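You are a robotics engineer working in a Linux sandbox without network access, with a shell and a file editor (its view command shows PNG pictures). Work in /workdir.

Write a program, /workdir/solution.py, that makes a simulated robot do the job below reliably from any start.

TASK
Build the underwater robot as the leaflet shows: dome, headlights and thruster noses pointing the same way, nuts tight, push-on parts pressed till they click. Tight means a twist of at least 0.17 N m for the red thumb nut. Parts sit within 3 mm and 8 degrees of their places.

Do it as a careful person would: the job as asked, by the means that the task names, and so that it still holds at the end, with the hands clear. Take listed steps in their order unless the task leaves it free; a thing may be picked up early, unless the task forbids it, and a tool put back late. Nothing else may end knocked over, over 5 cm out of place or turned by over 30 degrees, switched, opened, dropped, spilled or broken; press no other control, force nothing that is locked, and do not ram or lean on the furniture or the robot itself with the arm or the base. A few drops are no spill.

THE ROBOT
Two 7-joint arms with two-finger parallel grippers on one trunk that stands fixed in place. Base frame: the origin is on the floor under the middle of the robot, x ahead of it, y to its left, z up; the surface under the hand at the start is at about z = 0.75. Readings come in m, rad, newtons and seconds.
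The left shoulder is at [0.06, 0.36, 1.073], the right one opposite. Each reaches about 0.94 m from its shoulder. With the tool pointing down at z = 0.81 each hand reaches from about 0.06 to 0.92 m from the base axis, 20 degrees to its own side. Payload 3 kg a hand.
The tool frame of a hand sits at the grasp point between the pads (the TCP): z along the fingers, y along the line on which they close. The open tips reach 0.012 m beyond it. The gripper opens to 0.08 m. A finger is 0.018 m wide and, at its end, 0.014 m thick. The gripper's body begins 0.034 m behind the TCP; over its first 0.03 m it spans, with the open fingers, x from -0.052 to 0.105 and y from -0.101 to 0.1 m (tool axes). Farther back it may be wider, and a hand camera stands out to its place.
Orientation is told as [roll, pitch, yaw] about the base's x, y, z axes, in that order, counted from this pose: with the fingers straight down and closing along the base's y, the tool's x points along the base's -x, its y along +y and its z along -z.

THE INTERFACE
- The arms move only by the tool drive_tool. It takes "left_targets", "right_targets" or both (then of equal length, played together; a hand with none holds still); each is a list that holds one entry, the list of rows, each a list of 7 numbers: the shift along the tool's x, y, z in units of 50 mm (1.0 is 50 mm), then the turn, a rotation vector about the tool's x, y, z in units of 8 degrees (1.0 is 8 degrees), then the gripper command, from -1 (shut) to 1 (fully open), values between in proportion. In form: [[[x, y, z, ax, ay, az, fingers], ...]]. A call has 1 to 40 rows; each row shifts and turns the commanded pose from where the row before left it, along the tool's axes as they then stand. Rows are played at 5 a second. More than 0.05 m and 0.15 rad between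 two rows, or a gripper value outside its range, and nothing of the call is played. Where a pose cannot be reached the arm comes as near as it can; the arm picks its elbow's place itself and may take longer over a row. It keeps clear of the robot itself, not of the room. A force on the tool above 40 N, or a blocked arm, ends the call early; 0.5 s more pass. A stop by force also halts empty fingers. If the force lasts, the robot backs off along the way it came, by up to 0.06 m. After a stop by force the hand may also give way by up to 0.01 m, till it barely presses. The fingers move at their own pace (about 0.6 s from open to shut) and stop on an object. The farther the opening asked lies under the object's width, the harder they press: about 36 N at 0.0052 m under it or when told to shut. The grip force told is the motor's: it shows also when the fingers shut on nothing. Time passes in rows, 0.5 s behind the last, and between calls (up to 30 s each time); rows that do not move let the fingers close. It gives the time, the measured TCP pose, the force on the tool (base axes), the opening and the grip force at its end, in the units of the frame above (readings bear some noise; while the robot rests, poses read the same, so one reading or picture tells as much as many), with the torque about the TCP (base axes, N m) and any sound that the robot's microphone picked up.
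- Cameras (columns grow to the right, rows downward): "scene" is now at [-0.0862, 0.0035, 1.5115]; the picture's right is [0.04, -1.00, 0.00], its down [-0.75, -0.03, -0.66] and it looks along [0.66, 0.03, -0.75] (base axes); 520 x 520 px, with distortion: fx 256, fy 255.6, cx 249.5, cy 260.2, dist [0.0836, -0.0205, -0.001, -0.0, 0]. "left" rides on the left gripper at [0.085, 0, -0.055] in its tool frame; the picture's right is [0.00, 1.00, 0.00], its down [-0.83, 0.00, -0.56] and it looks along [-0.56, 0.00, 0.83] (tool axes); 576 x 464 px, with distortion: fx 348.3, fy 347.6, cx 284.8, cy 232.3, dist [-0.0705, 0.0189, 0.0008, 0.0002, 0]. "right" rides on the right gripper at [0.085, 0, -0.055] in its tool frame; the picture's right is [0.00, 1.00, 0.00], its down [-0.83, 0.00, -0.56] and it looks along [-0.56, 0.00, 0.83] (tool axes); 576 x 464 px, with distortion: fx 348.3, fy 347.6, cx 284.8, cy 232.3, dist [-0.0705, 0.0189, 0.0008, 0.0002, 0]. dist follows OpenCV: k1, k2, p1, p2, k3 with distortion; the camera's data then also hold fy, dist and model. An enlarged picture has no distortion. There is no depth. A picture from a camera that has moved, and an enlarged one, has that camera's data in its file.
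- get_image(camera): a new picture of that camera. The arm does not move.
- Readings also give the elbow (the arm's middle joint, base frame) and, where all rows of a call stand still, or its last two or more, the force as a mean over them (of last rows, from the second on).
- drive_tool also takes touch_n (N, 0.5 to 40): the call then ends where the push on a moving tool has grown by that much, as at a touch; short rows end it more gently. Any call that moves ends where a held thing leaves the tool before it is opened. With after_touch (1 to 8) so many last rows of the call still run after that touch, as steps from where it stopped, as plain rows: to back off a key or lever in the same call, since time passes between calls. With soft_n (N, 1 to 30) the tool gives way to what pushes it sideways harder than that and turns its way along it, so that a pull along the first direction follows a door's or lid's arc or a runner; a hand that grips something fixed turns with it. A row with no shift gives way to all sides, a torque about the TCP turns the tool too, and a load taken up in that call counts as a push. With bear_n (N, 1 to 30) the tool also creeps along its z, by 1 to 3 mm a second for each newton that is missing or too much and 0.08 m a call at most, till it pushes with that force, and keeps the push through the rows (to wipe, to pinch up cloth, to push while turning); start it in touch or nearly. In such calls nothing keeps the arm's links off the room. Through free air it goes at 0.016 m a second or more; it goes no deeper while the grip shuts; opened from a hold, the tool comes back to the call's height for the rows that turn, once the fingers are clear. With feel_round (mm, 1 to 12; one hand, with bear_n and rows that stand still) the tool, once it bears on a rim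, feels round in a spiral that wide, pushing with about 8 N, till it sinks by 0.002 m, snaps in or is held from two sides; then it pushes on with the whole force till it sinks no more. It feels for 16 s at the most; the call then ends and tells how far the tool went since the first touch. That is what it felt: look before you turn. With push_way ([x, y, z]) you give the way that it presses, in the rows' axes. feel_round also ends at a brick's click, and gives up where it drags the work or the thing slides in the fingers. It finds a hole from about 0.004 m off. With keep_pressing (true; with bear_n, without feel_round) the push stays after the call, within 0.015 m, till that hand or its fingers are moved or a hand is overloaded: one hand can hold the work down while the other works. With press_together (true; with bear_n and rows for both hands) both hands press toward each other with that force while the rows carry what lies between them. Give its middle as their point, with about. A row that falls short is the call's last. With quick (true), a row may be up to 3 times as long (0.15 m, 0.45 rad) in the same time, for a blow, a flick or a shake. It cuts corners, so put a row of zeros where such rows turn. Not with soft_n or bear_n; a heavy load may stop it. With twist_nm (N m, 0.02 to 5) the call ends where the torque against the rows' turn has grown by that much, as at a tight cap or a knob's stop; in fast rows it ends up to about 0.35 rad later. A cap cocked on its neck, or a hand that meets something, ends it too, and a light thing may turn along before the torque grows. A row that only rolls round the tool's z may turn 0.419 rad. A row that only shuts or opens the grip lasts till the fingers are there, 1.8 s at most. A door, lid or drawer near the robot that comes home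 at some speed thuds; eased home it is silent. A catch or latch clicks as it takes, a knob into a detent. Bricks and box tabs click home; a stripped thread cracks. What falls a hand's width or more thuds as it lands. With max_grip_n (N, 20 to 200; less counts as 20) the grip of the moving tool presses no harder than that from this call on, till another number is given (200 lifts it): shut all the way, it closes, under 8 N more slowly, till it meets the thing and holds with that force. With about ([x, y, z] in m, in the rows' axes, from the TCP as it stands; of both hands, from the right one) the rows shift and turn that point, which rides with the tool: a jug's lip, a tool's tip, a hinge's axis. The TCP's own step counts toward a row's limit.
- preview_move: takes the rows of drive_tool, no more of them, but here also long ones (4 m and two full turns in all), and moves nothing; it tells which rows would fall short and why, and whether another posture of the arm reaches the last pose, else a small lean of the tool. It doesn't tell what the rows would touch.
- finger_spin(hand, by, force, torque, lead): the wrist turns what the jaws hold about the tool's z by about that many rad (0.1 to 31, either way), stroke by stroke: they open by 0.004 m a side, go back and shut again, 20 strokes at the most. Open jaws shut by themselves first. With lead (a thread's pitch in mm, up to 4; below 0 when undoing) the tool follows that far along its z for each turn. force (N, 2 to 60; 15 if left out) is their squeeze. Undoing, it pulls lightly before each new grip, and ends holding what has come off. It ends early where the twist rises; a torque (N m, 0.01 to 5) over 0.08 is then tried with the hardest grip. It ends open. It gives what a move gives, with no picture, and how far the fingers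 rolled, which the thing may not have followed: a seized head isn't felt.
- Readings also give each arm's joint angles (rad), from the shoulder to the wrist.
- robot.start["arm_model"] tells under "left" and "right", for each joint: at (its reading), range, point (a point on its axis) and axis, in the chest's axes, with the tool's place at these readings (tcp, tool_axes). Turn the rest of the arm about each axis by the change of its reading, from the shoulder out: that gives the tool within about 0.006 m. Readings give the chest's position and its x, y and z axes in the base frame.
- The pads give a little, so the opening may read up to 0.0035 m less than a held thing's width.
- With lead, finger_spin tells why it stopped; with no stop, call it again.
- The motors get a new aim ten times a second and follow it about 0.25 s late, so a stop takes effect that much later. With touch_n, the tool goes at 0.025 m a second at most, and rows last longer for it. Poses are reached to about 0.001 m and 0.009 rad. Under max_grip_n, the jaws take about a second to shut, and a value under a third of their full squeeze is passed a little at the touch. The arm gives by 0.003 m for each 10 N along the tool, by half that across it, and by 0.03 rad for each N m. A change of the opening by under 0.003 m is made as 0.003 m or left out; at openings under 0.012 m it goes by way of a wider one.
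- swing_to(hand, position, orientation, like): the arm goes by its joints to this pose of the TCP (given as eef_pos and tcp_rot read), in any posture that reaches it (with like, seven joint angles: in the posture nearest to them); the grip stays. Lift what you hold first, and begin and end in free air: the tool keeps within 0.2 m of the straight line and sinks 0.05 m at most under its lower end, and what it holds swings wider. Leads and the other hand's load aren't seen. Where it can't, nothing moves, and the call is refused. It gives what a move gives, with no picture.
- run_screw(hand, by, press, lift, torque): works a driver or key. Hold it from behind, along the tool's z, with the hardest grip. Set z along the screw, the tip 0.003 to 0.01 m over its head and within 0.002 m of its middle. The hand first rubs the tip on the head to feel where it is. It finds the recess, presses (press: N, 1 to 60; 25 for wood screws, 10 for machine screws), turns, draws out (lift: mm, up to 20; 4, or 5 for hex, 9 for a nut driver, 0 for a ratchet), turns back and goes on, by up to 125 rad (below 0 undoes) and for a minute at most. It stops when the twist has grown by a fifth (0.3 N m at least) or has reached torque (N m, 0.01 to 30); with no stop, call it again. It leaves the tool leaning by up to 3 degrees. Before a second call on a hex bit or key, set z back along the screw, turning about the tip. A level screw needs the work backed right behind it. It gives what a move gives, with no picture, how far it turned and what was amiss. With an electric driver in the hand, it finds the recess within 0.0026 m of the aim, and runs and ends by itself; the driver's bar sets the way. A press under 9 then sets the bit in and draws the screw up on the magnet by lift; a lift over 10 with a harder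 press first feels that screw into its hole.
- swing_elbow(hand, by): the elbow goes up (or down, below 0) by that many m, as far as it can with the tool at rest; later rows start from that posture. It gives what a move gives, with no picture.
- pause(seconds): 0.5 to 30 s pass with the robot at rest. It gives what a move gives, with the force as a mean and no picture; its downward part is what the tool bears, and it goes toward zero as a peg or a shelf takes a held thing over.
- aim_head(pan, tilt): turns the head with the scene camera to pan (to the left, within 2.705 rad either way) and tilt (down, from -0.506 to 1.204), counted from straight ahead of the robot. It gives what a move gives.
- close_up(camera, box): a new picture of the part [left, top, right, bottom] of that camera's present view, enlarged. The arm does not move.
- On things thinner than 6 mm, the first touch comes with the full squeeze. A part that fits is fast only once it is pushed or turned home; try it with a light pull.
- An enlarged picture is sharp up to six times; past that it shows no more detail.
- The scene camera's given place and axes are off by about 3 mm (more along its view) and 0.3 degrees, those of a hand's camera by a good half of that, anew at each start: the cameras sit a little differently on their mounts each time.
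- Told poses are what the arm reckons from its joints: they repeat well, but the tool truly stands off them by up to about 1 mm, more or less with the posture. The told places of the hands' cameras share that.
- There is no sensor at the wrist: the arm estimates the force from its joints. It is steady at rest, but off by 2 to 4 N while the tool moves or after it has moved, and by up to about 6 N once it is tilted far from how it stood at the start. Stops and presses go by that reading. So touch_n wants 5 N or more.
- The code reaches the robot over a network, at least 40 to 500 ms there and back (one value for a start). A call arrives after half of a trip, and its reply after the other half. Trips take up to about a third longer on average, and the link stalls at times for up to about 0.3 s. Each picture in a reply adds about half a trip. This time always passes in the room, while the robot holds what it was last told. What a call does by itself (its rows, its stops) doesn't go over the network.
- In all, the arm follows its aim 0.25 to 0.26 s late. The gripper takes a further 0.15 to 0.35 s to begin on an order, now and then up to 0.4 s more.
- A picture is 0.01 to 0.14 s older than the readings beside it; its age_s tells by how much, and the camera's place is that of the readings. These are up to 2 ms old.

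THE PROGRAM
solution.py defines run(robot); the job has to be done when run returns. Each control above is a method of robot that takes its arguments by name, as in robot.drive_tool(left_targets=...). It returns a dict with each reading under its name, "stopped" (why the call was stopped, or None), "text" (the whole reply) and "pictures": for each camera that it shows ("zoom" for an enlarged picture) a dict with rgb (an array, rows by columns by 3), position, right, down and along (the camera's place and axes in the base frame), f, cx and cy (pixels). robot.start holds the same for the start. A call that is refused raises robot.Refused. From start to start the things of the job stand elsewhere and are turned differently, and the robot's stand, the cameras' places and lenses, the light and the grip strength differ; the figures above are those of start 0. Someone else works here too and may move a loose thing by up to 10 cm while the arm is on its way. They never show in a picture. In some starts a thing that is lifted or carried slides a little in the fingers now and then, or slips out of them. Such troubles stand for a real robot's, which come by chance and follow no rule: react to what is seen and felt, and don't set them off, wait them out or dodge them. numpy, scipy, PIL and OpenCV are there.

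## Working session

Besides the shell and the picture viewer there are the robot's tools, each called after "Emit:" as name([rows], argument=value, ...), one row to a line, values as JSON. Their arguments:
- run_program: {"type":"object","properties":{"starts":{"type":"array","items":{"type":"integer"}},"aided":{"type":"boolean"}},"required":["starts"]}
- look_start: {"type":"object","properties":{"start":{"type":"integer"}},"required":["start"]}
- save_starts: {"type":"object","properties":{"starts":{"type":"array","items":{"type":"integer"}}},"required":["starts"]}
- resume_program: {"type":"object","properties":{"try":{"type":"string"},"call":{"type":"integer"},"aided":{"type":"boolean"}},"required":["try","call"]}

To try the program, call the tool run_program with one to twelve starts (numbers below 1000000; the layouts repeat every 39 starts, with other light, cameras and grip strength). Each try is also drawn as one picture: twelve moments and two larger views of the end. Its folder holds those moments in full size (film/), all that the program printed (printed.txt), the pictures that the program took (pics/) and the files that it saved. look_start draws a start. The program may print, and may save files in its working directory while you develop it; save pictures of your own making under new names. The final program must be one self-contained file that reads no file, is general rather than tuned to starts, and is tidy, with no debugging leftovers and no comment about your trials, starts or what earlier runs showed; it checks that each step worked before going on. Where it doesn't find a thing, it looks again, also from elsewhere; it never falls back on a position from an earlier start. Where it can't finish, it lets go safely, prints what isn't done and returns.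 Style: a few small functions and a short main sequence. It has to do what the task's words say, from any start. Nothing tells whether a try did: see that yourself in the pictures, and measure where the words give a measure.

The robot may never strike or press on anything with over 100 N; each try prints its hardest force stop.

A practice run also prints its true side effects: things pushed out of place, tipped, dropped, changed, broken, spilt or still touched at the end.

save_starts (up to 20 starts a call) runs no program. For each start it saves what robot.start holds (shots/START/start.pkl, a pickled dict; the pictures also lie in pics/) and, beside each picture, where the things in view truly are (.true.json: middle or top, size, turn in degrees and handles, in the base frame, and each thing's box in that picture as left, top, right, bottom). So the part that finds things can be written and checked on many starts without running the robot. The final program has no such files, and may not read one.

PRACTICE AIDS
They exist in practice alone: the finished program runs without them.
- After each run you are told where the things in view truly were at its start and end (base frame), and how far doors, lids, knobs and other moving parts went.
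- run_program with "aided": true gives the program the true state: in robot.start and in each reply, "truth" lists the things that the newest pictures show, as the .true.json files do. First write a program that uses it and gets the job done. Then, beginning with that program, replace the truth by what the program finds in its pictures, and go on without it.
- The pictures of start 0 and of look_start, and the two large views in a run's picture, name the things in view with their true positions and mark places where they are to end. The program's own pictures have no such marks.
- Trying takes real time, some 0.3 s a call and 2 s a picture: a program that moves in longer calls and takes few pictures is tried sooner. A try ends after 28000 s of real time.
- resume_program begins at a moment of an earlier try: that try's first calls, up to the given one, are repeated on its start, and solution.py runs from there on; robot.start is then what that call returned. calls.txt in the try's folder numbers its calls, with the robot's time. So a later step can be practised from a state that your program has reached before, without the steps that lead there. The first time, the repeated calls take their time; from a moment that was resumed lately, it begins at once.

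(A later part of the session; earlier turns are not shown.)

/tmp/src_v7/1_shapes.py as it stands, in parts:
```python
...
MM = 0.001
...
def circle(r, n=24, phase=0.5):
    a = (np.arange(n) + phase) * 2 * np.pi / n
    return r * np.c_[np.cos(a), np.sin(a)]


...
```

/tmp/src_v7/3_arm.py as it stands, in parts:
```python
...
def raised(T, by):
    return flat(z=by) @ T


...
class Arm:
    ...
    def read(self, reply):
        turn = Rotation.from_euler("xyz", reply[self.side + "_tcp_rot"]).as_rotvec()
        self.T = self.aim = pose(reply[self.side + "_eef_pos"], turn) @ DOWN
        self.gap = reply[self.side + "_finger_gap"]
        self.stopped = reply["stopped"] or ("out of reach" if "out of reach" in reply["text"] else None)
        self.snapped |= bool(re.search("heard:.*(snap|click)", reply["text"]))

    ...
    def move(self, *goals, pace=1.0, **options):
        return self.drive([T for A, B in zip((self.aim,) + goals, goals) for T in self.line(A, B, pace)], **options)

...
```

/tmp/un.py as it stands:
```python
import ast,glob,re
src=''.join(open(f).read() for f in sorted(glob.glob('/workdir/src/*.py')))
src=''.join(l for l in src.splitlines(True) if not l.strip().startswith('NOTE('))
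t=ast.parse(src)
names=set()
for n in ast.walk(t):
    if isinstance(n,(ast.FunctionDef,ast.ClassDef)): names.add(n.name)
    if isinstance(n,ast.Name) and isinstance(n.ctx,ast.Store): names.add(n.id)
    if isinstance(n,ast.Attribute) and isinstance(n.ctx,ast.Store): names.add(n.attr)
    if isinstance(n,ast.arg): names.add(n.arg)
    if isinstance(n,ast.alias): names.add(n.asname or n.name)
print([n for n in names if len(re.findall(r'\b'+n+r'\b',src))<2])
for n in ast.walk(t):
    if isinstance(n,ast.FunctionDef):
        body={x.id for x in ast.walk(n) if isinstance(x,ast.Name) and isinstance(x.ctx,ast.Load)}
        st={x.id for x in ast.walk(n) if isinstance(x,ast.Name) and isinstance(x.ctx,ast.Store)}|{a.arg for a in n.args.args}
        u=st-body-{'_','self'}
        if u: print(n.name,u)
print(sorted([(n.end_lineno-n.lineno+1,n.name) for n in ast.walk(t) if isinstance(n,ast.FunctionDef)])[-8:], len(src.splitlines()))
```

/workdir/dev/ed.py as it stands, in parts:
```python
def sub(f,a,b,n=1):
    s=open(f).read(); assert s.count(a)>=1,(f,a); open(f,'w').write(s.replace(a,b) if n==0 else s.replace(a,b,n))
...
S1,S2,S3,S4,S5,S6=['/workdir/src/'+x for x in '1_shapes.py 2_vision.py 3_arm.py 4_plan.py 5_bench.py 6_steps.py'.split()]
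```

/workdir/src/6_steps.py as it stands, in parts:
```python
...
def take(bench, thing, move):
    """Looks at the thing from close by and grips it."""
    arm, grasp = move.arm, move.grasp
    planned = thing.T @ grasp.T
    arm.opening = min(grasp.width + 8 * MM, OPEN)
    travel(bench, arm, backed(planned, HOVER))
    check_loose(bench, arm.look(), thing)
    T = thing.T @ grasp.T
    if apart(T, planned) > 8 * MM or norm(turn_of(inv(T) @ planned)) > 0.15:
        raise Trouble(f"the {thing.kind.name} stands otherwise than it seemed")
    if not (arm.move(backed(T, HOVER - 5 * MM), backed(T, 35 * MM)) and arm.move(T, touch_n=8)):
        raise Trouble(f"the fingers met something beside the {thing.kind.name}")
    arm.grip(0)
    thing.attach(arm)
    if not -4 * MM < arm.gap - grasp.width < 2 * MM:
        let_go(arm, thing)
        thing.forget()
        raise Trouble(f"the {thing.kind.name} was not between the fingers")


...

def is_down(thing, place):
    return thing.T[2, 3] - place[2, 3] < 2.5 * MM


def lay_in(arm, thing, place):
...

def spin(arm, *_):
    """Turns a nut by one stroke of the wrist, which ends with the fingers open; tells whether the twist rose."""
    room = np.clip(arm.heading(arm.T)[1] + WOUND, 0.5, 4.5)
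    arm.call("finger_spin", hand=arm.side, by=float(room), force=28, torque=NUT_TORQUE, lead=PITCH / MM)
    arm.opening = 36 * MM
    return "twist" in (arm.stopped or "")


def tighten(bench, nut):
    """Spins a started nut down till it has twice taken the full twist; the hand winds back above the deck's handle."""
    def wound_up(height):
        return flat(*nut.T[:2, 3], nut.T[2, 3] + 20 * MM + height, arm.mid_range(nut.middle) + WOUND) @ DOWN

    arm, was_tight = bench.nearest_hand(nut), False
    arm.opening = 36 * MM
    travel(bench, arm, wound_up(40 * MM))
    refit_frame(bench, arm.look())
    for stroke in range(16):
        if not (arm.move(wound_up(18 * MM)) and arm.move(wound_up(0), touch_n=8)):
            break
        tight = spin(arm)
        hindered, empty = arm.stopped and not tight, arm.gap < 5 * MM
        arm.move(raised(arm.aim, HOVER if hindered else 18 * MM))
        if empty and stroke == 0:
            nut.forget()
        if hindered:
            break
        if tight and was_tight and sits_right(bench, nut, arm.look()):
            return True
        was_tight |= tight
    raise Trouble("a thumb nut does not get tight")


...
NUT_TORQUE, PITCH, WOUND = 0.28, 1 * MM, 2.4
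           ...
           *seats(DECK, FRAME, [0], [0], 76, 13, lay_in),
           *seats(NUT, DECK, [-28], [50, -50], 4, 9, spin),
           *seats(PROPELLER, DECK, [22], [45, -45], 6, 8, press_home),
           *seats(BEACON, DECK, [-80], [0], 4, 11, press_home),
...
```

```bash
cd /workdir; cat > /tmp/p.py <<'E'
exec(open('/workdir/dev/ed.py').read())
sub(S6,'def spin(arm, *_):','def spin(arm):')
sub(S6,'def tighten(','''def start_nut(arm, nut, place):
    """Gets the nut over the tip of its stud and turns it into the thread."""
    lay_in(arm, nut, raised(place, 5.5 * MM))
    spin(arm)


def tighten(''')
sub(S6,'4, 9, spin)','4, 9, start_nut)')
sub(S6,'6, 8, press_home)','6, 10, press_home)')
sub(S6,'arm.move(wound_up(0), touch_n=8)','arm.move(wound_up(0), touch_n=10)')
sub(S6,'arm.move(T, touch_n=8)','arm.move(T, touch_n=10)')
sub(S6,'''def is_down(''','''def is_down(''')
E
python3 /tmp/p.py; sed -n 1,75p src/6_steps.py; grep -n "NUT_TORQUE\|WOUND\b\|PITCH" src/*.py
```

```text
# ---------------------------------------------------------------- taking and putting

FIRM = np.array([0.3 * MM, 0.7 * MM, 0.2 * MM, 1e-6, 1e-6, 0.02])
SLID = np.array([4 * MM, 0.7 * MM, 4 * MM, 1e-6, 0.15, 0.02])


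def take(bench, thing, move):
    """Looks at the thing from close by and grips it."""
    arm, grasp = move.arm, move.grasp
    planned = thing.T @ grasp.T
    arm.opening = min(grasp.width + 8 * MM, OPEN)
    travel(bench, arm, backed(planned, HOVER))
    check_loose(bench, arm.look(), thing)
    T = thing.T @ grasp.T
    if apart(T, planned) > 8 * MM or norm(turn_of(inv(T) @ planned)) > 0.15:
        raise Trouble(f"the {thing.kind.name} stands otherwise than it seemed")
    if not (arm.move(backed(T, HOVER - 5 * MM), backed(T, 35 * MM)) and arm.move(T, touch_n=10)):
        raise Trouble(f"the fingers met something beside the {thing.kind.name}")
    arm.grip(0)
    thing.attach(arm)
    if not -4 * MM < arm.gap - grasp.width < 2 * MM:
        let_go(arm, thing)
        thing.forget()
        raise Trouble(f"the {thing.kind.name} was not between the fingers")


def let_go(arm, thing, base=None):
    thing.attach(base)
    arm.grip(arm.gap + 5 * MM)
    arm.move(backed(arm.aim, 20 * MM), pace=0.2)
    arm.move(backed(arm.aim, HOVER - 20 * MM))


def measure_held(bench, arm, thing, view):
    """Measures how the thing sits in the fingers; it is taken to have slid only where that shows clearly."""
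    if arm.gap < 5 * MM:
        raise Trouble(f"the {thing.kind.name} has slipped out")
    before, others = thing.T, bench.others(thing)
    thing.T, edges = fit_edges([view], thing.model, before, others, FIRM, arm.T)
    for turn, drop in product((0, 0.3, -0.3, 0.6, -0.6, 0.9, -0.9), (0, 5 * MM, -5 * MM)):
        pivot = arm.T @ flat(z=5 * MM)
        start = pivot @ pose((0, 0, drop), (0, turn, 0)) @ inv(pivot) @ before
        T, better = fit_edges([view], thing.model, start, others, SLID, arm.T)
        if better.mean() > edges.mean() + 0.06 + 0.1 * abs(turn):
            thing.T, edges = T, better
        if edges.mean() > 0.7:
            break
    NOTE('held', thing.kind.name, (inv(before) @ thing.T)[:3, 3] / MM, np.degrees(turn_of(inv(before) @ thing.T)), 'share', edges.mean())
    if norm(turn_of(inv(before) @ thing.T)) > 0.25:
        raise Trouble(f"the {thing.kind.name} has turned in the fingers")


def put_down(bench, thing, move, anew):
    """Sets the held thing on the table; `anew` tells that it may not stay as it is put and has to be found again."""
    arm = move.arm
    travel(bench, arm, raised(move.target, 15 * MM) @ inv(thing.seat))
    measure_held(bench, arm, thing, arm.look())
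    arm.move(raised(move.target, -1.0 * MM) @ inv(thing.seat), pace=0.05, touch_n=7)
    if apart(thing.T, move.target) > 7 * MM:
        raise Trouble(f"the {thing.kind.name} did not get down to the table")
    thing.T = move.target
    let_go(arm, thing)
    if anew:
        return thing.forget()
    check_loose(bench, arm.look(), thing)


def move_aside(bench, thing, avoid=(), onward=(), waiting=()):
    """Carries the thing to a free place, or else first a part that hinders that."""
    move = move_to_free_place(bench, thing, ways_to_take(bench, thing, bench.others(thing)), avoid, onward)
    if not move:
        return move_aside(bench, *hindrance(bench, thing, waiting), waiting=[thing, *waiting])
    toppled = lean_of(thing.T) > 0.1
    take(bench, thing, move)
    put_down(bench, thing, move, toppled)
src/6_steps.py:238:    room = np.clip(arm.heading(arm.T)[1] + WOUND, 0.5, 4.5)
src/6_steps.py:239:    arm.call("finger_spin", hand=arm.side, by=float(room), force=28, torque=NUT_TORQUE, lead=PITCH / MM)
src/6_steps.py:253:        return flat(*nut.T[:2, 3], nut.T[2, 3] + 20 * MM + height, arm.mid_range(nut.middle) + WOUND) @ DOWN
src/6_steps.py:322:NUT_TORQUE, PITCH, WOUND = 0.28, 1 * MM, 2.4
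```

```bash
cd /workdir && ls && wc -l src/*.py && awk 'length>120 && $0 !~ /NOTE\(/' src/*.py; python3 /tmp/un.py; cat dev/build.py
```

```text
dev
pics
runs
shots
solution.py
src
start0
  340 src/1_shapes.py
  365 src/2_vision.py
  119 src/3_arm.py
  187 src/4_plan.py
  179 src/5_bench.py
  388 src/6_steps.py
 1578 total
[]
[(20, 'achieve'), (21, 'edge_offsets'), (23, 'install'), (23, 'prepare'), (23, 'tighten'), (27, 'fit_edges'), (28, '__init__'), (28, 'match_colours')] 1566
"""build.py [final] [try call] [exp=file] [skip=n]"""
import sys,glob,pickle,base64,re
a=sys.argv[1:]
src=''.join(open(f).read() for f in sorted(glob.glob('/workdir/src/*.py')))
if a==['final']:
    src=''.join(l for l in src.splitlines(True) if not l.strip().startswith('NOTE('))
    open('/workdir/solution.py','w').write(src); sys.exit()
opt=dict(x.split('=') for x in a if '=' in x); a=[x for x in a if '=' not in x]
res='None'
if a:
    st=pickle.load(open(f'/workdir/runs/{a[0]}/states.pkl','rb')); n=int(a[1]); print(st[n][0])
    res=repr((n,base64.b64encode(pickle.dumps(st[n][1])).decode()))
tr=[n for n in 'tighten take put_down move_aside bring_frame install prepare overview look_round insert'.split() if f'def {n}(' in src]
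src+=f'\nRESUME={res}\nTRACED={tr}\n'
if 'skip' in opt: src+=f'LEAFLET=LEAFLET[{opt["skip"]}:]\n'
src+=open('/workdir/dev/wrap.py').read()
if 'exp' in opt: src+=open(opt['exp']).read()
open('/workdir/solution.py','w').write(src)
```

```bash
cd /workdir && cat src/6_steps.py
```

```text
# ---------------------------------------------------------------- taking and putting

FIRM = np.array([0.3 * MM, 0.7 * MM, 0.2 * MM, 1e-6, 1e-6, 0.02])
SLID = np.array([4 * MM, 0.7 * MM, 4 * MM, 1e-6, 0.15, 0.02])


def take(bench, thing, move):
    """Looks at the thing from close by and grips it."""
    arm, grasp = move.arm, move.grasp
    planned = thing.T @ grasp.T
    arm.opening = min(grasp.width + 8 * MM, OPEN)
    travel(bench, arm, backed(planned, HOVER))
    check_loose(bench, arm.look(), thing)
    T = thing.T @ grasp.T
    if apart(T, planned) > 8 * MM or norm(turn_of(inv(T) @ planned)) > 0.15:
        raise Trouble(f"the {thing.kind.name} stands otherwise than it seemed")
    if not (arm.move(backed(T, HOVER - 5 * MM), backed(T, 35 * MM)) and arm.move(T, touch_n=10)):
        raise Trouble(f"the fingers met something beside the {thing.kind.name}")
    arm.grip(0)
    thing.attach(arm)
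    if not -4 * MM < arm.gap - grasp.width < 2 * MM:
        let_go(arm, thing)
        thing.forget()
        raise Trouble(f"the {thing.kind.name} was not between the fingers")


def let_go(arm, thing, base=None):
    thing.attach(base)
    arm.grip(arm.gap + 5 * MM)
    arm.move(backed(arm.aim, 20 * MM), pace=0.2)
    arm.move(backed(arm.aim, HOVER - 20 * MM))


def measure_held(bench, arm, thing, view):
    """Measures how the thing sits in the fingers; it is taken to have slid only where that shows clearly."""
    if arm.gap < 5 * MM:
        raise Trouble(f"the {thing.kind.name} has slipped out")
    before, others = thing.T, bench.others(thing)
    thing.T, edges = fit_edges([view], thing.model, before, others, FIRM, arm.T)
    for turn, drop in product((0, 0.3, -0.3, 0.6, -0.6, 0.9, -0.9), (0, 5 * MM, -5 * MM)):
        pivot = arm.T @ flat(z=5 * MM)
        start = pivot @ pose((0, 0, drop), (0, turn, 0)) @ inv(pivot) @ before
        T, better = fit_edges([view], thing.model, start, others, SLID, arm.T)
        if better.mean() > edges.mean() + 0.06 + 0.1 * abs(turn):
            thing.T, edges = T, better
        if edges.mean() > 0.7:
            break
    NOTE('held', thing.kind.name, (inv(before) @ thing.T)[:3, 3] / MM, np.degrees(turn_of(inv(before) @ thing.T)), 'share', edges.mean())
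    if norm(turn_of(inv(before) @ thing.T)) > 0.25:
        raise Trouble(f"the {thing.kind.name} has turned in the fingers")


def put_down(bench, thing, move, anew):
    """Sets the held thing on the table; `anew` tells that it may not stay as it is put and has to be found again."""
    arm = move.arm
    travel(bench, arm, raised(move.target, 15 * MM) @ inv(thing.seat))
    measure_held(bench, arm, thing, arm.look())
    arm.move(raised(move.target, -1.0 * MM) @ inv(thing.seat), pace=0.05, touch_n=7)
    if apart(thing.T, move.target) > 7 * MM:
        raise Trouble(f"the {thing.kind.name} did not get down to the table")
    thing.T = move.target
    let_go(arm, thing)
    if anew:
        return thing.forget()
    check_loose(bench, arm.look(), thing)


def move_aside(bench, thing, avoid=(), onward=(), waiting=()):
    """Carries the thing to a free place, or else first a part that hinders that."""
    move = move_to_free_place(bench, thing, ways_to_take(bench, thing, bench.others(thing)), avoid, onward)
    if not move:
        return move_aside(bench, *hindrance(bench, thing, waiting), waiting=[thing, *waiting])
    toppled = lean_of(thing.T) > 0.1
    take(bench, thing, move)
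    put_down(bench, thing, move, toppled)


def empty_hands(bench):
    """After a failed try, sets down what a hand still holds, or notes that it has dropped."""
    for arm in bench.arms:
        thing = bench.held(arm)
        if thing and arm.gap < 5 * MM:
            thing.forget()
        elif thing:
            move = move_to_free_place(bench, thing, [Move(0, arm, Grasp(inv(thing.seat), arm.gap, 0), None)])
            if not (move and arm.move(raised(arm.aim, 15 * MM), pace=0.1, touch_n=10)):
                arm.move(raised(arm.aim, -0.15), touch_n=6)
                let_go(arm, thing)
                return thing.forget()
            put_down(bench, thing, move, lean_of(move.target) > 0.1)


# ---------------------------------------------------------------- the frame

def in_the_way(bench, site):
    """The loose parts that stand on the frame's way to the site, or too close to it to be taken."""
    way = frame_way(bench, site)
    return [thing for thing in bench.loose() if gap_to_frame(thing.cloud[::5], [site]).min() < 0.035
            or gap_to_frame(thing.cloud[::5], way).min() < 0.008]


def within_reach(bench, site, limit=0.79):
    """Whether both hands, fingers down, reach every seat of the frame at this site."""
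    seats = apply(site, np.c_[rect(0.16, 0.09), np.zeros(4)])
    return all(bench.stretch(seats, [arm]).max() < limit for arm in bench.arms)


def choose_site(bench, suits):
    """A pose on the table that suits the frame, with the fewest parts to move first."""
    sites = [flat(x, y, TABLE, yaw) for x, y, yaw
             in product(np.arange(0.55, 0.7, 0.01), np.arange(-0.14, 0.25, 0.02), (-1.75, -1.57, -1.4))]
    corners = np.c_[rect(0.22, 0.136), np.zeros(4)]
    sites = [site for site in sites if inland(apply(site, corners), bench.outline).min() > 0.005]
    here = bench.the(FRAME).T
    sites.sort(key=lambda site: len(in_the_way(bench, site)) + 2 * apart(site, here) + abs(yaw_of(site) + 1.57))
    for site in filter(suits, sites):
        return site
    raise Trouble("there is no place for the frame from which everything is within reach")


def bring_frame(bench, site):
    frame = bench.the(FRAME)
    others = bench.others(frame)
    move = best_move(ways_to_take(bench, frame, others, upright=True), [site], cloud_of(others))
    if not move:
        raise Trouble("there is no way to move the frame")
    take(bench, frame, move)
    arm, goal = move.arm, site @ inv(frame.seat)
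    arm.move(raised(arm.T, 5 * MM), raised(goal, 5 * MM), goal, pace=0.15)
    let_go(arm, frame)
    frame.T = flat(*frame.T[:2, 3], TABLE, yaw_of(frame.T))
    check_loose(bench, arm.look(), frame)


def prepare(bench):
    """Does the next thing that is needed to have the frame within reach; tells whether it is.

    A part so far out that the frame would then bar the way to it is fetched first.
    """
    def ways(thing, *sites):
        return len(ways_to_take(bench, thing, [Thing(FRAME, site) for site in sites]))

    def barred(thing, site, enough=6):
        return bench.stretch(thing.middle) > 0.8 and ways(thing, site) < min(enough, ways(thing))

    here = bench.the(FRAME).T
    site = here if within_reach(bench, here, 0.795) else choose_site(bench, lambda site: within_reach(bench, site))
    far = next((thing for thing in bench.loose() if barred(thing, site)), None)
    if far and barred(far, here, 1):
        site, far = choose_site(bench, lambda site: not barred(far, site)), None
    bench.kept_free = frame_way(bench, site)
    hindering = [far] if far else in_the_way(bench, site) if site is not here else []
    if hindering:
        move_aside(bench, min(hindering, key=lambda thing: thing.T[0, 3]))
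    elif site is not here:
        bring_frame(bench, site)
    return site is here and not far


# ---------------------------------------------------------------- fitting

SHIFTS = np.vstack([circle(r * MM, r) for r in (6, 11, 16)])


def refit_frame(bench, view, shifts=SHIFTS):
    """Measures the frame again, by its deck once that is on; where it fits badly, shifted places are tried."""
    frame = bench.the(FRAME)
    base = bench.the(DECK) if bench.the(DECK).base is frame else frame
    doubt, others = np.array([3 * MM, 3 * MM, 1 * MM, 1e-6, 1e-6, 0.03]), bench.others(base)
    T, edges = fit_edges([view], base.model, base.T, others, doubt)
    for shift in shifts:
        if edges.mean() < 0.8:
            other = fit_edges([view], base.model, flat(*shift) @ base.T, others, doubt, reaches=np.r_[6 * MM, REACHES])
            T, edges = max((T, edges), other, key=lambda fit: (2 * fit[1] - 1).sum())
    NOTE('refit', base.kind.name, (T - base.T)[:3, 3] / MM, np.degrees(turn_of(inv(base.T) @ T))[2], 'share', edges.mean(), len(edges))
    if len(edges) < 50:
        return
    if edges.mean() < 0.5:
        raise Trouble("the frame is not where it was")
    frame.T = T @ inv(base.T) @ frame.T


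def sight_seat(bench, move):
    """Measures the frame with the empty hand, from where that will then put the part in."""
    move.arm.opening = min(move.grasp.width + 4 * MM, OPEN)
    travel(bench, move.arm, raised(move.target @ move.grasp.T, HOVER))
    refit_frame(bench, move.arm.look())


def insert(bench, arm, thing, base, T, depth):
    """Lines the held thing up over its seat, which is at T on the base, and lowers it till it touches."""
    def goal(height):
        return raised(base.T @ T, height) @ inv(thing.seat)

    travel(bench, arm, goal(depth + 10 * MM))
    for _ in range(3):
        view = arm.look()
        refit_frame(bench, view, shifts=())
        measure_held(bench, arm, thing, view)
        if apart(goal(depth + 10 * MM), arm.T) < 2 * MM:
            break
        arm.move(goal(depth + 10 * MM))
    arm.snapped = False
    arm.move(goal(depth + 3 * MM), pace=0.1)
    arm.settle()
    arm.move(goal(-2.5 * MM), pace=0.035, touch_n=8)
    NOTE('insert', thing.kind.name, 'off', (inv(base.T @ T) @ thing.T)[:3, 3] / MM)
    if arm.gap < 5 * MM or apart(thing.T, base.T @ T) > depth + 6 * MM:
        raise Trouble(f"the {thing.kind.name} did not get to its seat")


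def is_down(thing, place):
    return thing.T[2, 3] - place[2, 3] < 2.5 * MM


def lay_in(arm, thing, place):
    if not is_down(thing, place):
        arm.press(10, feel_round=3)
        arm.move(raised(arm.aim, -10 * MM), pace=0.035, touch_n=8)
        NOTE('felt', (thing.T - place)[:3, 3] / MM)
    if not is_down(thing, place):
        raise Trouble(f"the {thing.kind.name} does not go into its seat")


def press_home(arm, thing, place):
    for force in (20, 25, 30):
        arm.press(force, **({"feel_round": 3} if force == 25 and not is_down(thing, place) else {}))
        NOTE('pressed', force, (thing.T - place)[:3, 3] / MM, arm.snapped)
        if arm.snapped:
            return
        if norm((thing.T - place)[:2, 3]) > 5 * MM:
            break
    raise Trouble(f"the {thing.kind.name} does not click in")


def spin(arm):
    """Turns a nut by one stroke of the wrist, which ends with the fingers open; tells whether the twist rose."""
    room = np.clip(arm.heading(arm.T)[1] + WOUND, 0.5, 4.5)
    arm.call("finger_spin", hand=arm.side, by=float(room), force=28, torque=NUT_TORQUE, lead=PITCH / MM)
    arm.opening = 36 * MM
    return "twist" in (arm.stopped or "")


def start_nut(arm, nut, place):
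    """Gets the nut over the tip of its stud and turns it into the thread."""
    lay_in(arm, nut, raised(place, 5.5 * MM))
    spin(arm)


def tighten(bench, nut):
    """Spins a started nut down till it has twice taken the full twist; the hand winds back above the deck's handle."""
    def wound_up(height):
        return flat(*nut.T[:2, 3], nut.T[2, 3] + 20 * MM + height, arm.mid_range(nut.middle) + WOUND) @ DOWN

    arm, was_tight = bench.nearest_hand(nut), False
    arm.opening = 36 * MM
    travel(bench, arm, wound_up(40 * MM))
    refit_frame(bench, arm.look())
    for stroke in range(16):
        if not (arm.move(wound_up(18 * MM)) and arm.move(wound_up(0), touch_n=10)):
            break
        tight = spin(arm)
        hindered, empty = arm.stopped and not tight, arm.gap < 5 * MM
        arm.move(raised(arm.aim, HOVER if hindered else 18 * MM))
        if empty and stroke == 0:
            nut.forget()
        if hindered:
            break
        if tight and was_tight and sits_right(bench, nut, arm.look()):
            return True
        was_tight |= tight
    raise Trouble("a thumb nut does not get tight")


def sits_right(bench, thing, view):
    refit_frame(bench, view)
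    doubt = np.array([2 * MM] * 3 + [0.03] * 3)
    found, edges = fit_edges([view], thing.model, thing.T, bench.others(thing), doubt)
    NOTE('verify', thing.kind.name, (inv(thing.T) @ found)[:3, 3] / MM, np.degrees(turn_of(inv(thing.T) @ found)), edges.mean())
    return edges.mean() > 0.5 and apart(found, thing.T) < 3 * MM and norm(turn_of(inv(found) @ thing.T)) < 0.1


def check_seated(bench, thing):
    """Looks at a part that has been laid in, from where the hand let go of it or else from above."""
    arm = bench.nearest_hand(thing)
    if apart(arm.T, thing.T) > 0.12:
        travel(bench, arm, looking_down(*thing.middle[:2], 0.28, np.pi))
    if not sits_right(bench, thing, arm.look()):
        thing.forget()
        raise Trouble(f"the {thing.kind.name} does not sit right")
    return True


def install(bench, seat):
    """Does the next thing that is needed to fill the seat; tells whether it is filled."""
    base, moves, upright = bench.the(seat.base), [], seat.fasten is not lay_in
    for thing in bench.fitted():
        if thing.kind is seat.kind and apart(thing.seat, seat.T) < MM:
            return tighten(bench, thing) if thing.kind is NUT else check_seated(bench, thing)
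    for thing in bench.loose(seat.kind):
        others = bench.others(thing)
        ways = ways_to_take(bench, thing, others, upright)
        moves.append((best_move(ways, turned(base.T @ seat.T, seat.kind.sides), cloud_of(others)), thing))
    move, thing = min(moves, key=lambda m: m[0].cost if m[0] else 1000 + bench.stretch(m[1].middle))
    if not move:
        fitted = Thing(seat.kind, seat.T, base)
        move_aside(bench, thing, onward=ways_to_take(bench, fitted, bench.others(thing), upright, spare=4 * MM))
        return False
    T = inv(base.T) @ move.target
    sight_seat(bench, move)
    take(bench, thing, move)
    insert(bench, move.arm, thing, base, T, seat.depth)
    seat.fasten(move.arm, thing, base.T @ T)
    let_go(move.arm, thing, base)
    thing.seat = T
    return seat.fasten is press_home


# ---------------------------------------------------------------- the job

Seat = namedtuple("Seat", "kind base T depth fasten")
NUT_TORQUE, PITCH, WOUND = 0.28, 1 * MM, 2.4


def seats(kind, base, xs, ys, z, depth, fasten):
    """Seats in mm on the base part, with how deep a part goes into them and how it is made fast."""
    return [Seat(kind, base, flat(x * MM, y * MM, z * MM), depth * MM, fasten) for x, y in product(xs, ys)]


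LEAFLET = [*seats(WEIGHT, FRAME, [22], [45, -45], 14, 9, lay_in),
           *seats(BATTERY, FRAME, [-81], [0], 14, 9, press_home),
           *seats(HEADLIGHT, FRAME, [76], [45, -45], 14, 9, press_home),
           *seats(THRUSTER, FRAME, [-76], [45, -45], 14, 9, press_home),
           *seats(HULL, FRAME, [12.05], [0], 14, 9, lay_in),
           *seats(DECK, FRAME, [0], [0], 76, 13, lay_in),
           *seats(NUT, DECK, [-28], [50, -50], 4, 9, start_nut),
           *seats(PROPELLER, DECK, [22], [45, -45], 6, 10, press_home),
           *seats(BEACON, DECK, [-80], [0], 4, 11, press_home),
           *seats(GUARD, DECK, [22], [45, -45], 4, 6, press_home),
           *seats(FLOAT, DECK, [80, -80], [44, -44], 4, 11, press_home)]


def achieve(bench, step, *arguments):
    """Repeats a step till it tells that it is done, seeing to lost and fallen parts on the way."""
    bench.failures, upset = 0, False
    for _ in range(40):
        try:
            empty_hands(bench)
            if upset or bench.missing():
                survey(bench)
            upset = False
            if bench.fallen():
                move_aside(bench, max(bench.fallen(), key=lambda thing: thing.middle[2]))
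            elif step(bench, *arguments):
                return
        except Trouble as trouble:
            NOTE('TROUBLE', trouble)
            bench.failures, upset = bench.failures + 1, True
            for thing in bench.fallen():
                thing.forget()
            if bench.failures > 8:
                raise
    raise Trouble("too many tries")


def stand_clear(bench):
    """Lowers what a hand still holds till it rests, lets go of it and takes both arms back."""
    for arm in sorted(bench.arms, key=lambda arm: -apart(arm.T, arm.home)):
        try:
            if bench.held(arm):
                arm.move(raised(arm.aim, -0.15 * (arm.gap > 5 * MM)), touch_n=6)
                let_go(arm, bench.held(arm))
            park(bench, arm)
        except Trouble as trouble:
            print(f"The {arm.side} arm is not parked: {trouble}")


def run(robot):
    bench, open_seats = Bench(robot), list(LEAFLET)
    try:
        achieve(bench, prepare)
        while open_seats:
            achieve(bench, install, open_seats[0])
            open_seats.pop(0)
    except Trouble as trouble:
        print(f"Giving up: {trouble}. Not fitted:", ", ".join(seat.kind.name for seat in open_seats))
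    finally:
        stand_clear(bench)
```

```bash
cd /workdir && python3 - <<'E'
exec(open('/workdir/dev/ed.py').read())
sub(S6,'NUT_TORQUE, PITCH, WOUND = 0.28, 1 * MM, 2.4\n','')
sub(S6,'SHIFTS = np.vstack([circle(r * MM, r) for r in (6, 11, 16)])\n','SHIFTS = np.vstack([circle(r * MM, r) for r in (6, 11, 16)])\nNUT_TORQUE, PITCH, WOUND = 0.28, 1 * MM, 2.4\n')
E
cat src/1_shapes.py | head -60; python3 dev/build.py; python3 -c "import solution"; ls runs | tail -30
```

```text
"""Builds the underwater robot kit in the order of its leaflet.

Every part has a small solid model.  Parts are found by their colours, measured by fitting the
model's edges to the hand cameras' pictures, and moved with grasps that are checked for reach and
clearance.  The frame is first carried to where both arms can work on it with the fingers down.
"""
import re
from collections import namedtuple
from functools import cached_property, lru_cache
from itertools import product

import cv2
import numpy as np
from numpy.linalg import inv, norm
from scipy.spatial import ConvexHull, KDTree
from scipy.spatial.transform import Rotation

MM = 0.001
TABLE, CELL = 0.75, 0.005
CELLS = np.dstack(np.meshgrid(np.arange(0.4, 1, CELL), np.arange(-0.6, 0.65, CELL), TABLE))
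DOWN = np.diag([-1.0, 1.0, -1.0, 1.0])
UNKNOWN, BARE, GREY, DARK, BLUE, GREEN, YELLOW, ORANGE, RED, SHINY, ROTOR = range(11)


class Trouble(Exception):
    """A step did not go as planned; it may be tried again."""


# ---------------------------------------------------------------- poses

def unit(v):
    return v / np.maximum(norm(v, axis=-1, keepdims=True), 1e-12)


def wrap(angle, period=2 * np.pi):
    return (angle + period / 2) % period - period / 2


def pose(place=(0, 0, 0), turn=(0, 0, 0)):
    T = np.eye(4)
    T[:3, :3] = cv2.Rodrigues(np.array(turn, float))[0]
    T[:3, 3] = place
    return T


def flat(x=0, y=0, z=0, yaw=0):
    return pose((x, y, z), (0, 0, yaw))


def apply(T, points):
    return points @ T[:3, :3].T + T[:3, 3]


def turn_of(T):
    return Rotation.from_matrix(T[:3, :3]).as_rotvec()


def yaw_of(T):
    return np.arctan2(T[1, 0] - T[0, 1], T[0, 0] + T[1, 1])

028_start55
028_start56
028_start57
028_start58
028_start81
028_start83
028_start84
028_start85
029_start51
029_start56
029_start81
029_start84
029_start86
029_start87
029_start88
029_start89
029_start90
029_start91
030_start117
030_start118
030_start119
030_start120
030_start121
030_start122
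030_start92
030_start93
030_start94
030_start95
030_start96
030_start97
```

```bash
cd /workdir && cat src/3_arm.py src/5_bench.py
```

```text
# ---------------------------------------------------------------- the arms

OPEN, CAMERA, GAZE = 0.08, np.array([0.085, 0, -0.055]), np.array([-0.56, 0, 0.828])


def raised(T, by):
    return flat(z=by) @ T


def backed(T, by):
    """The tool's pose T, drawn back along the fingers."""
    return T @ flat(z=-by)


def looking_down(x, y, height, heading):
    """The tool's pose that has its camera look straight down on (x, y)."""
    return flat(x, y, TABLE + height, heading) @ pose(turn=(0, 0.595, 0)) @ DOWN @ pose(-CAMERA)


class Arm:
    """One arm with its gripper and camera.  T is the tool's pose as last read, aim as last commanded."""

    def __init__(self, robot, side):
        self.robot, self.side, self.sign = robot, side, 1 if side == "left" else -1
        self.shoulder = np.add(robot.start["chest position"], robot.start["arm_model"][side]["point"][0])
        self.home = flat(0.43, 0.45 * self.sign, 1.08) @ DOWN
        self.posture = [0.1 * self.sign, -0.3, 0.1 * self.sign, 2.4, 0, 1.0, 0.2 * self.sign]
        self.mount, self.paint, self.opening, self.snapped = np.eye(4), None, OPEN, False
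        self.read(robot.start)

    def read(self, reply):
        turn = Rotation.from_euler("xyz", reply[self.side + "_tcp_rot"]).as_rotvec()
        self.T = self.aim = pose(reply[self.side + "_eef_pos"], turn) @ DOWN
        self.gap = reply[self.side + "_finger_gap"]
        self.stopped = reply["stopped"] or ("out of reach" if "out of reach" in reply["text"] else None)
        self.snapped |= bool(re.search("heard:.*(snap|click)", reply["text"]))

    def call(self, control, **arguments):
        try:
            reply = getattr(self.robot, control)(**arguments)
        except self.robot.Refused as refusal:
            raise Trouble(f"{control} was refused: {refusal}")
        self.read(reply)
        return reply

    def wrist(self, T):
        """Where the forearm ends when the tool is at T."""
        flange = backed(T, 0.207)[:3, 3]
        inward = self.shoulder - flange
        return flange + 0.088 * unit(inward - (inward @ T[:3, 2]) * T[:3, 2])

    def mid_range(self, place):
        """The heading that the hand has at this place with its wrist halfway between the stops."""
        x, y, _ = place - self.shoulder
        return np.arctan2(y, x) - self.sign * np.pi / 4

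    def heading(self, T):
        """The hand's heading at T, counted without passing the wrist's stop, and its offset from mid-range."""
        middle = self.mid_range(T[:3, 3])
        offset = wrap(yaw_of(T @ DOWN) - middle)
        return middle + offset, offset

    def reaches(self, T, slack=1.5 * MM):
        return norm(self.wrist(T) - self.shoulder) < 0.7194 - slack and abs(self.heading(T)[1]) < 2.7

    def line(self, A, B, pace=1.0):
        """Poses from A to B, one for each row."""
        ends = []
        for T in (A, B):
            heading = self.heading(T)[0]
            ends.append(np.r_[T[:3, 3], turn_of(T @ DOWN @ flat(yaw=-heading)), heading])
        way = ends[1] - ends[0]
        rows = max(norm(way[:3]) / 0.045, (norm(way[3:6]) + abs(way[6])) / 0.135, 1e-6) / pace
        return [pose(p[:3], p[3:6]) @ flat(yaw=p[6]) @ DOWN for p in np.linspace(*ends, int(np.ceil(rows)) + 1)[1:]]

    def drive(self, poses, **options):
        """Plays one row for each pose; tells whether the last was reached without a stop."""
        steps = [inv(A) @ B for A, B in zip([self.aim] + poses, poses)]
        rows = [np.r_[S[:3, 3] / 0.05, turn_of(S) / np.radians(8), 2 * self.opening / OPEN - 1].tolist() for S in steps]
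        for i in range(0, len(rows), 40):
            self.call("drive_tool", **{self.side + "_targets": [rows[i:i + 40]]}, **options)
            if self.stopped:
                return False
        self.aim = poses[-1]
        return True

    def move(self, *goals, pace=1.0, **options):
        return self.drive([T for A, B in zip((self.aim,) + goals, goals) for T in self.line(A, B, pace)], **options)

    def unwind(self):
        """Goes home by the joints, to the posture that the arm had at the start."""
        place = self.home[:3, 3].tolist()
        self.call("swing_to", hand=self.side, position=place, orientation=[0, 0, 0], like=self.posture)

    def grip(self, opening):
        self.opening = min(opening, OPEN)
        self.drive([self.aim])

    def press(self, force, **options):
        """Pushes straight down, then eases off again."""
        self.drive([self.aim] * 5, bear_n=force, push_way=(-self.T[2, :3]).tolist(), **options)
        self.drive([raised(self.aim, 6 * MM)], touch_n=5)
        self.aim = self.T

    def settle(self):
        """Lets the arm come to rest, and learns how far it stays from its aim (half of it, if that is little)."""
        aim = self.aim
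        self.call("pause", seconds=0.6)
        miss, share = inv(aim) @ self.T, 0.5 if apart(aim, self.T) < 1.5 * MM else 1
        self.aim = aim @ pose(miss[:3, 3] * share, turn_of(miss) * share)

    def look(self):
        self.settle()
        picture = self.robot.get_image(camera=self.side)["pictures"][self.side]
        view = View(picture, self.mount, self.T, self.gap, self.paint)
        self.paint = view.paint
        return view


# ---------------------------------------------------------------- knowing the bench

class Bench:
    """The two arms and what is known of the table and the parts."""

    def __init__(self, robot):
        self.arms = [Arm(robot, "right"), Arm(robot, "left")]
        self.things = [Thing(kind) for kind in KINDS for _ in range(kind.count)]
        self.outline, self.kept_free, self.failures, self.dice = None, [], 0, np.random.default_rng(0)

    def the(self, kind):
        return next(thing for thing in self.things if thing.kind is kind)

    def others(self, *things):
        return [thing for thing in self.things if thing not in things and not thing.lost]

    def loose(self, kind=None):
        return [thing for thing in self.others(self.the(FRAME)) if thing.base is None and kind in (None, thing.kind)]

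    def fallen(self):
        return [thing for thing in self.loose() if thing.fallen]

    def fitted(self):
        return [thing for thing in self.things if isinstance(thing.base, Thing)]

    def missing(self):
        return [thing for thing in self.things if thing.lost]

    def held(self, arm):
        return next((thing for thing in self.things if thing.base is arm), None)

    def nearest_hand(self, thing):
        return min(self.arms, key=lambda arm: apart(arm.T, thing.T))

    def stretch(self, points, arms=None):
        """How far the nearer arm has to reach out to each point."""
        return np.min([norm(points[..., :2] - arm.shoulder[:2], axis=-1) for arm in arms or self.arms], 0)


def park(bench, arm):
    if apart(arm.T, arm.home) > 0.02:
        fly(bench, arm, arm.home)
        arm.unwind()


def travel(bench, arm, goal):
    """Takes the hand to the goal, with the other arm out of the way."""
    park(bench, bench.arms[arm is bench.arms[0]])
    fly(bench, arm, goal)


def safe_height(arm, T, load, points):
    """How high the tool has to be, passing T, for its load, the hand and the wrist to clear the points."""
    hand = hand_corners(T, max(arm.gap, arm.opening))
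    moving = np.vstack([hand, apply(T, load), arm.wrist(T) - [0, 0, 0.1]]) - T[:3, 3]
    sweep, distance = norm(moving[:, :2], axis=1) + 0.04, norm(points[:, :2] - T[:2, 3], axis=1)
    return 0.015 + max(points[distance < r + 0.02, 2].max(initial=TABLE + 0.04) - moving[sweep > r, 2].min()
                       for r in np.arange(0, sweep.max(), 0.02))


def fly(bench, arm, goal):
    """Goes up, across and down to the goal, clear of everything; a load is carried slowly and low."""
    held = bench.held(arm)
    points, pace = cloud_of(bench.others(held)), 0.5 if held else 1
    load = apply(held.seat, held.model.cloud[::5]) if held else np.zeros((1, 3))
    way = [arm.aim] + arm.line(arm.aim, goal, pace)
    needed, ahead = [safe_height(arm, T, load, points) for T in way], 1 if held else len(way)
    heights = [min(max(needed[:i + ahead + 1]), max(needed[max(0, i - ahead):])) for i in range(len(way))]
    way = [raised(T, max(0, height - T[2, 3])) for T, height in zip(way, heights)]
    if not arm.move(way[0], *way, way[-1], goal, pace=pace):
        raise Trouble(f"the {arm.side} arm was stopped on its way: {arm.stopped}")


def overview(bench, x, shift):
    """Four pictures of the table from above, which also tell how the cameras sit on the hands."""
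    views = []
    for arm, ys in zip(bench.arms, [(-0.02, -0.24), (0.17, 0.38)]):
        for y in ys:
            arm.opening = OPEN
            travel(bench, arm, looking_down(x, y + shift, 0.42, np.pi))
            views.append(arm.look())
        arm.mount = fit_mount(views[-2:])
    return views


def look_round(bench, kind, spot):
    """Close pictures of a spot from three sides, as far as the nearer arm gets round it."""
    arm, others = min(bench.arms, key=lambda arm: norm(arm.shoulder - spot)), bench.others()
    points, poses, views = cloud_of(others), [], []
    distances, headings = np.array([0.16, 0.24]) + 1.5 * kind.model.radius, np.arange(16) * np.pi / 8
    for far, roll, pitch, heading in product(distances, (-0.5, 0, 0.5), (-0.2, 0, 0.3, 0.6), headings):
        T = flat(*spot, heading) @ pose(turn=(roll, pitch, 0)) @ DOWN @ pose(-CAMERA - far * GAZE)
        hidden = any(thing.model.hides(apply(inv(thing.T) @ T, CAMERA), apply(inv(thing.T), spot[None]))[0]
                     for thing in others if norm(thing.middle - spot) > 0.01)
        cost = hand_cost(arm, T, OPEN, points, 15 * MM)
        poses += [(0.05 * cost + 2 * far + hidden, T)] * int(cost < np.inf)
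    for side in circle(0.6, 3) if poses else ():
        arm.opening = OPEN
        travel(bench, arm, min(poses, key=lambda p: p[0] + norm(p[1][:2, :3] @ GAZE - side))[1])
        views.append(arm.look())
    if not views:
        raise Trouble(f"there is no way to look at the {kind.name}")
    return views


def check_frame(bench, views):
    """Finds the frame, with all that is on it, if it is not where it is thought to be."""
    frame, on_it = bench.the(FRAME), bench.fitted()
    solids = [(colour, apply(inv(frame.T) @ thing.T, rings), edges)
              for thing in on_it for colour, rings, edges in thing.model.solids]
    whole = Kind("frame", 1, GREY if bench.the(DECK) in on_it else DARK, 1, frame.model.solids + solids, [])
    others = bench.others(frame, *on_it)
    fits = [] if frame.lost else [measure([view], whole, frame.T, others) for view in views]
    NOTE('frame check', np.array([fit[:2] for fit in fits]))
    fits = [fit for fit in fits if fit.score > 0.55 and fit.edges > 0.6]
    T = max(fits, key=lambda fit: fit.score).T if fits else detect(views, whole, others)
    frame.seat, frame.lost = frame.seat if T is None else T, T is None


def find_upright(bench, views, kind):
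    """The pose of a part that stands in the overview; which way a thruster points is seen from close by."""
    T = detect(views, kind, bench.others())
    if T is None or kind is not THRUSTER:
        return T
    views = look_round(bench, kind, apply(T, kind.model.centre))
    fits = [measure(views, kind, either, bench.others()) for either in turned(T, 2)]
    NOTE('nose', np.array([fit[:2] for fit in fits]))
    return max(fits, key=lambda fit: fit.score).T


def find_anyhow(bench, views, thing):
    """The pose of a lost part that may have fallen, from close looks at the likeliest spots."""
    kind, others = thing.kind, bench.others()
    for spot in likely_spots(views, kind, others, bench.outline, thing.middle, 0.2):
        close = look_round(bench, kind, spot)
        T = identify(close, kind, next(likely_spots(close, kind, others, bench.outline, spot, 0.06), spot), others)
        if T is not None:
            return T
    return None


def find(bench, views, thing):
    T = find_upright(bench, views, thing.kind) if thing.seat is None or thing.kind is DECK else None
    if T is None and thing.seat is not None:
        T = find_anyhow(bench, views, thing)
    if T is not None:
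        thing.T, thing.lost = T, False


def survey(bench):
    """Looks over the table, from other places if need be, till every part is known."""
    for x, shift in [(0.74, 0), (0.66, 0.08), (0.8, -0.08)]:
        views = overview(bench, x, shift + 0.01 * bench.failures)
        bench.outline = table_outline(views) if bench.outline is None else bench.outline
        check_frame(bench, views)
        for view in views:
            check_loose(bench, view)
        for thing in bench.missing() if not bench.the(FRAME).lost else ():
            find(bench, views, thing)
        if not bench.missing():
            return
    raise Trouble("not found: " + ", ".join(thing.kind.name for thing in bench.missing()))


def check_loose(bench, view, wanted=None):
    """Measures the wanted part and the loose ones that the view shows well; forgets those that are gone."""
    for thing in bench.loose() + [wanted] * (wanted is bench.the(FRAME)):
        others = bench.others(thing)
        clear = unit(view.eye - thing.middle)[2] > 0.6 and view.shows(thing.cloud[::7], others).mean() > 0.85
        if thing is wanted or clear and not thing.fallen:
            fit = measure([view], thing.kind, thing.T, others, least=0.2)
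            if fit.score > 0.45 or thing is wanted and fit.edges > 0.7:
                thing.T = fit.T
            elif thing is wanted or fit.score < 0.15 and fit.edges < 0.6:
                thing.forget()
    if wanted and bench.missing():
        raise Trouble(f"a {bench.missing()[0].kind.name} is not where it was")
```

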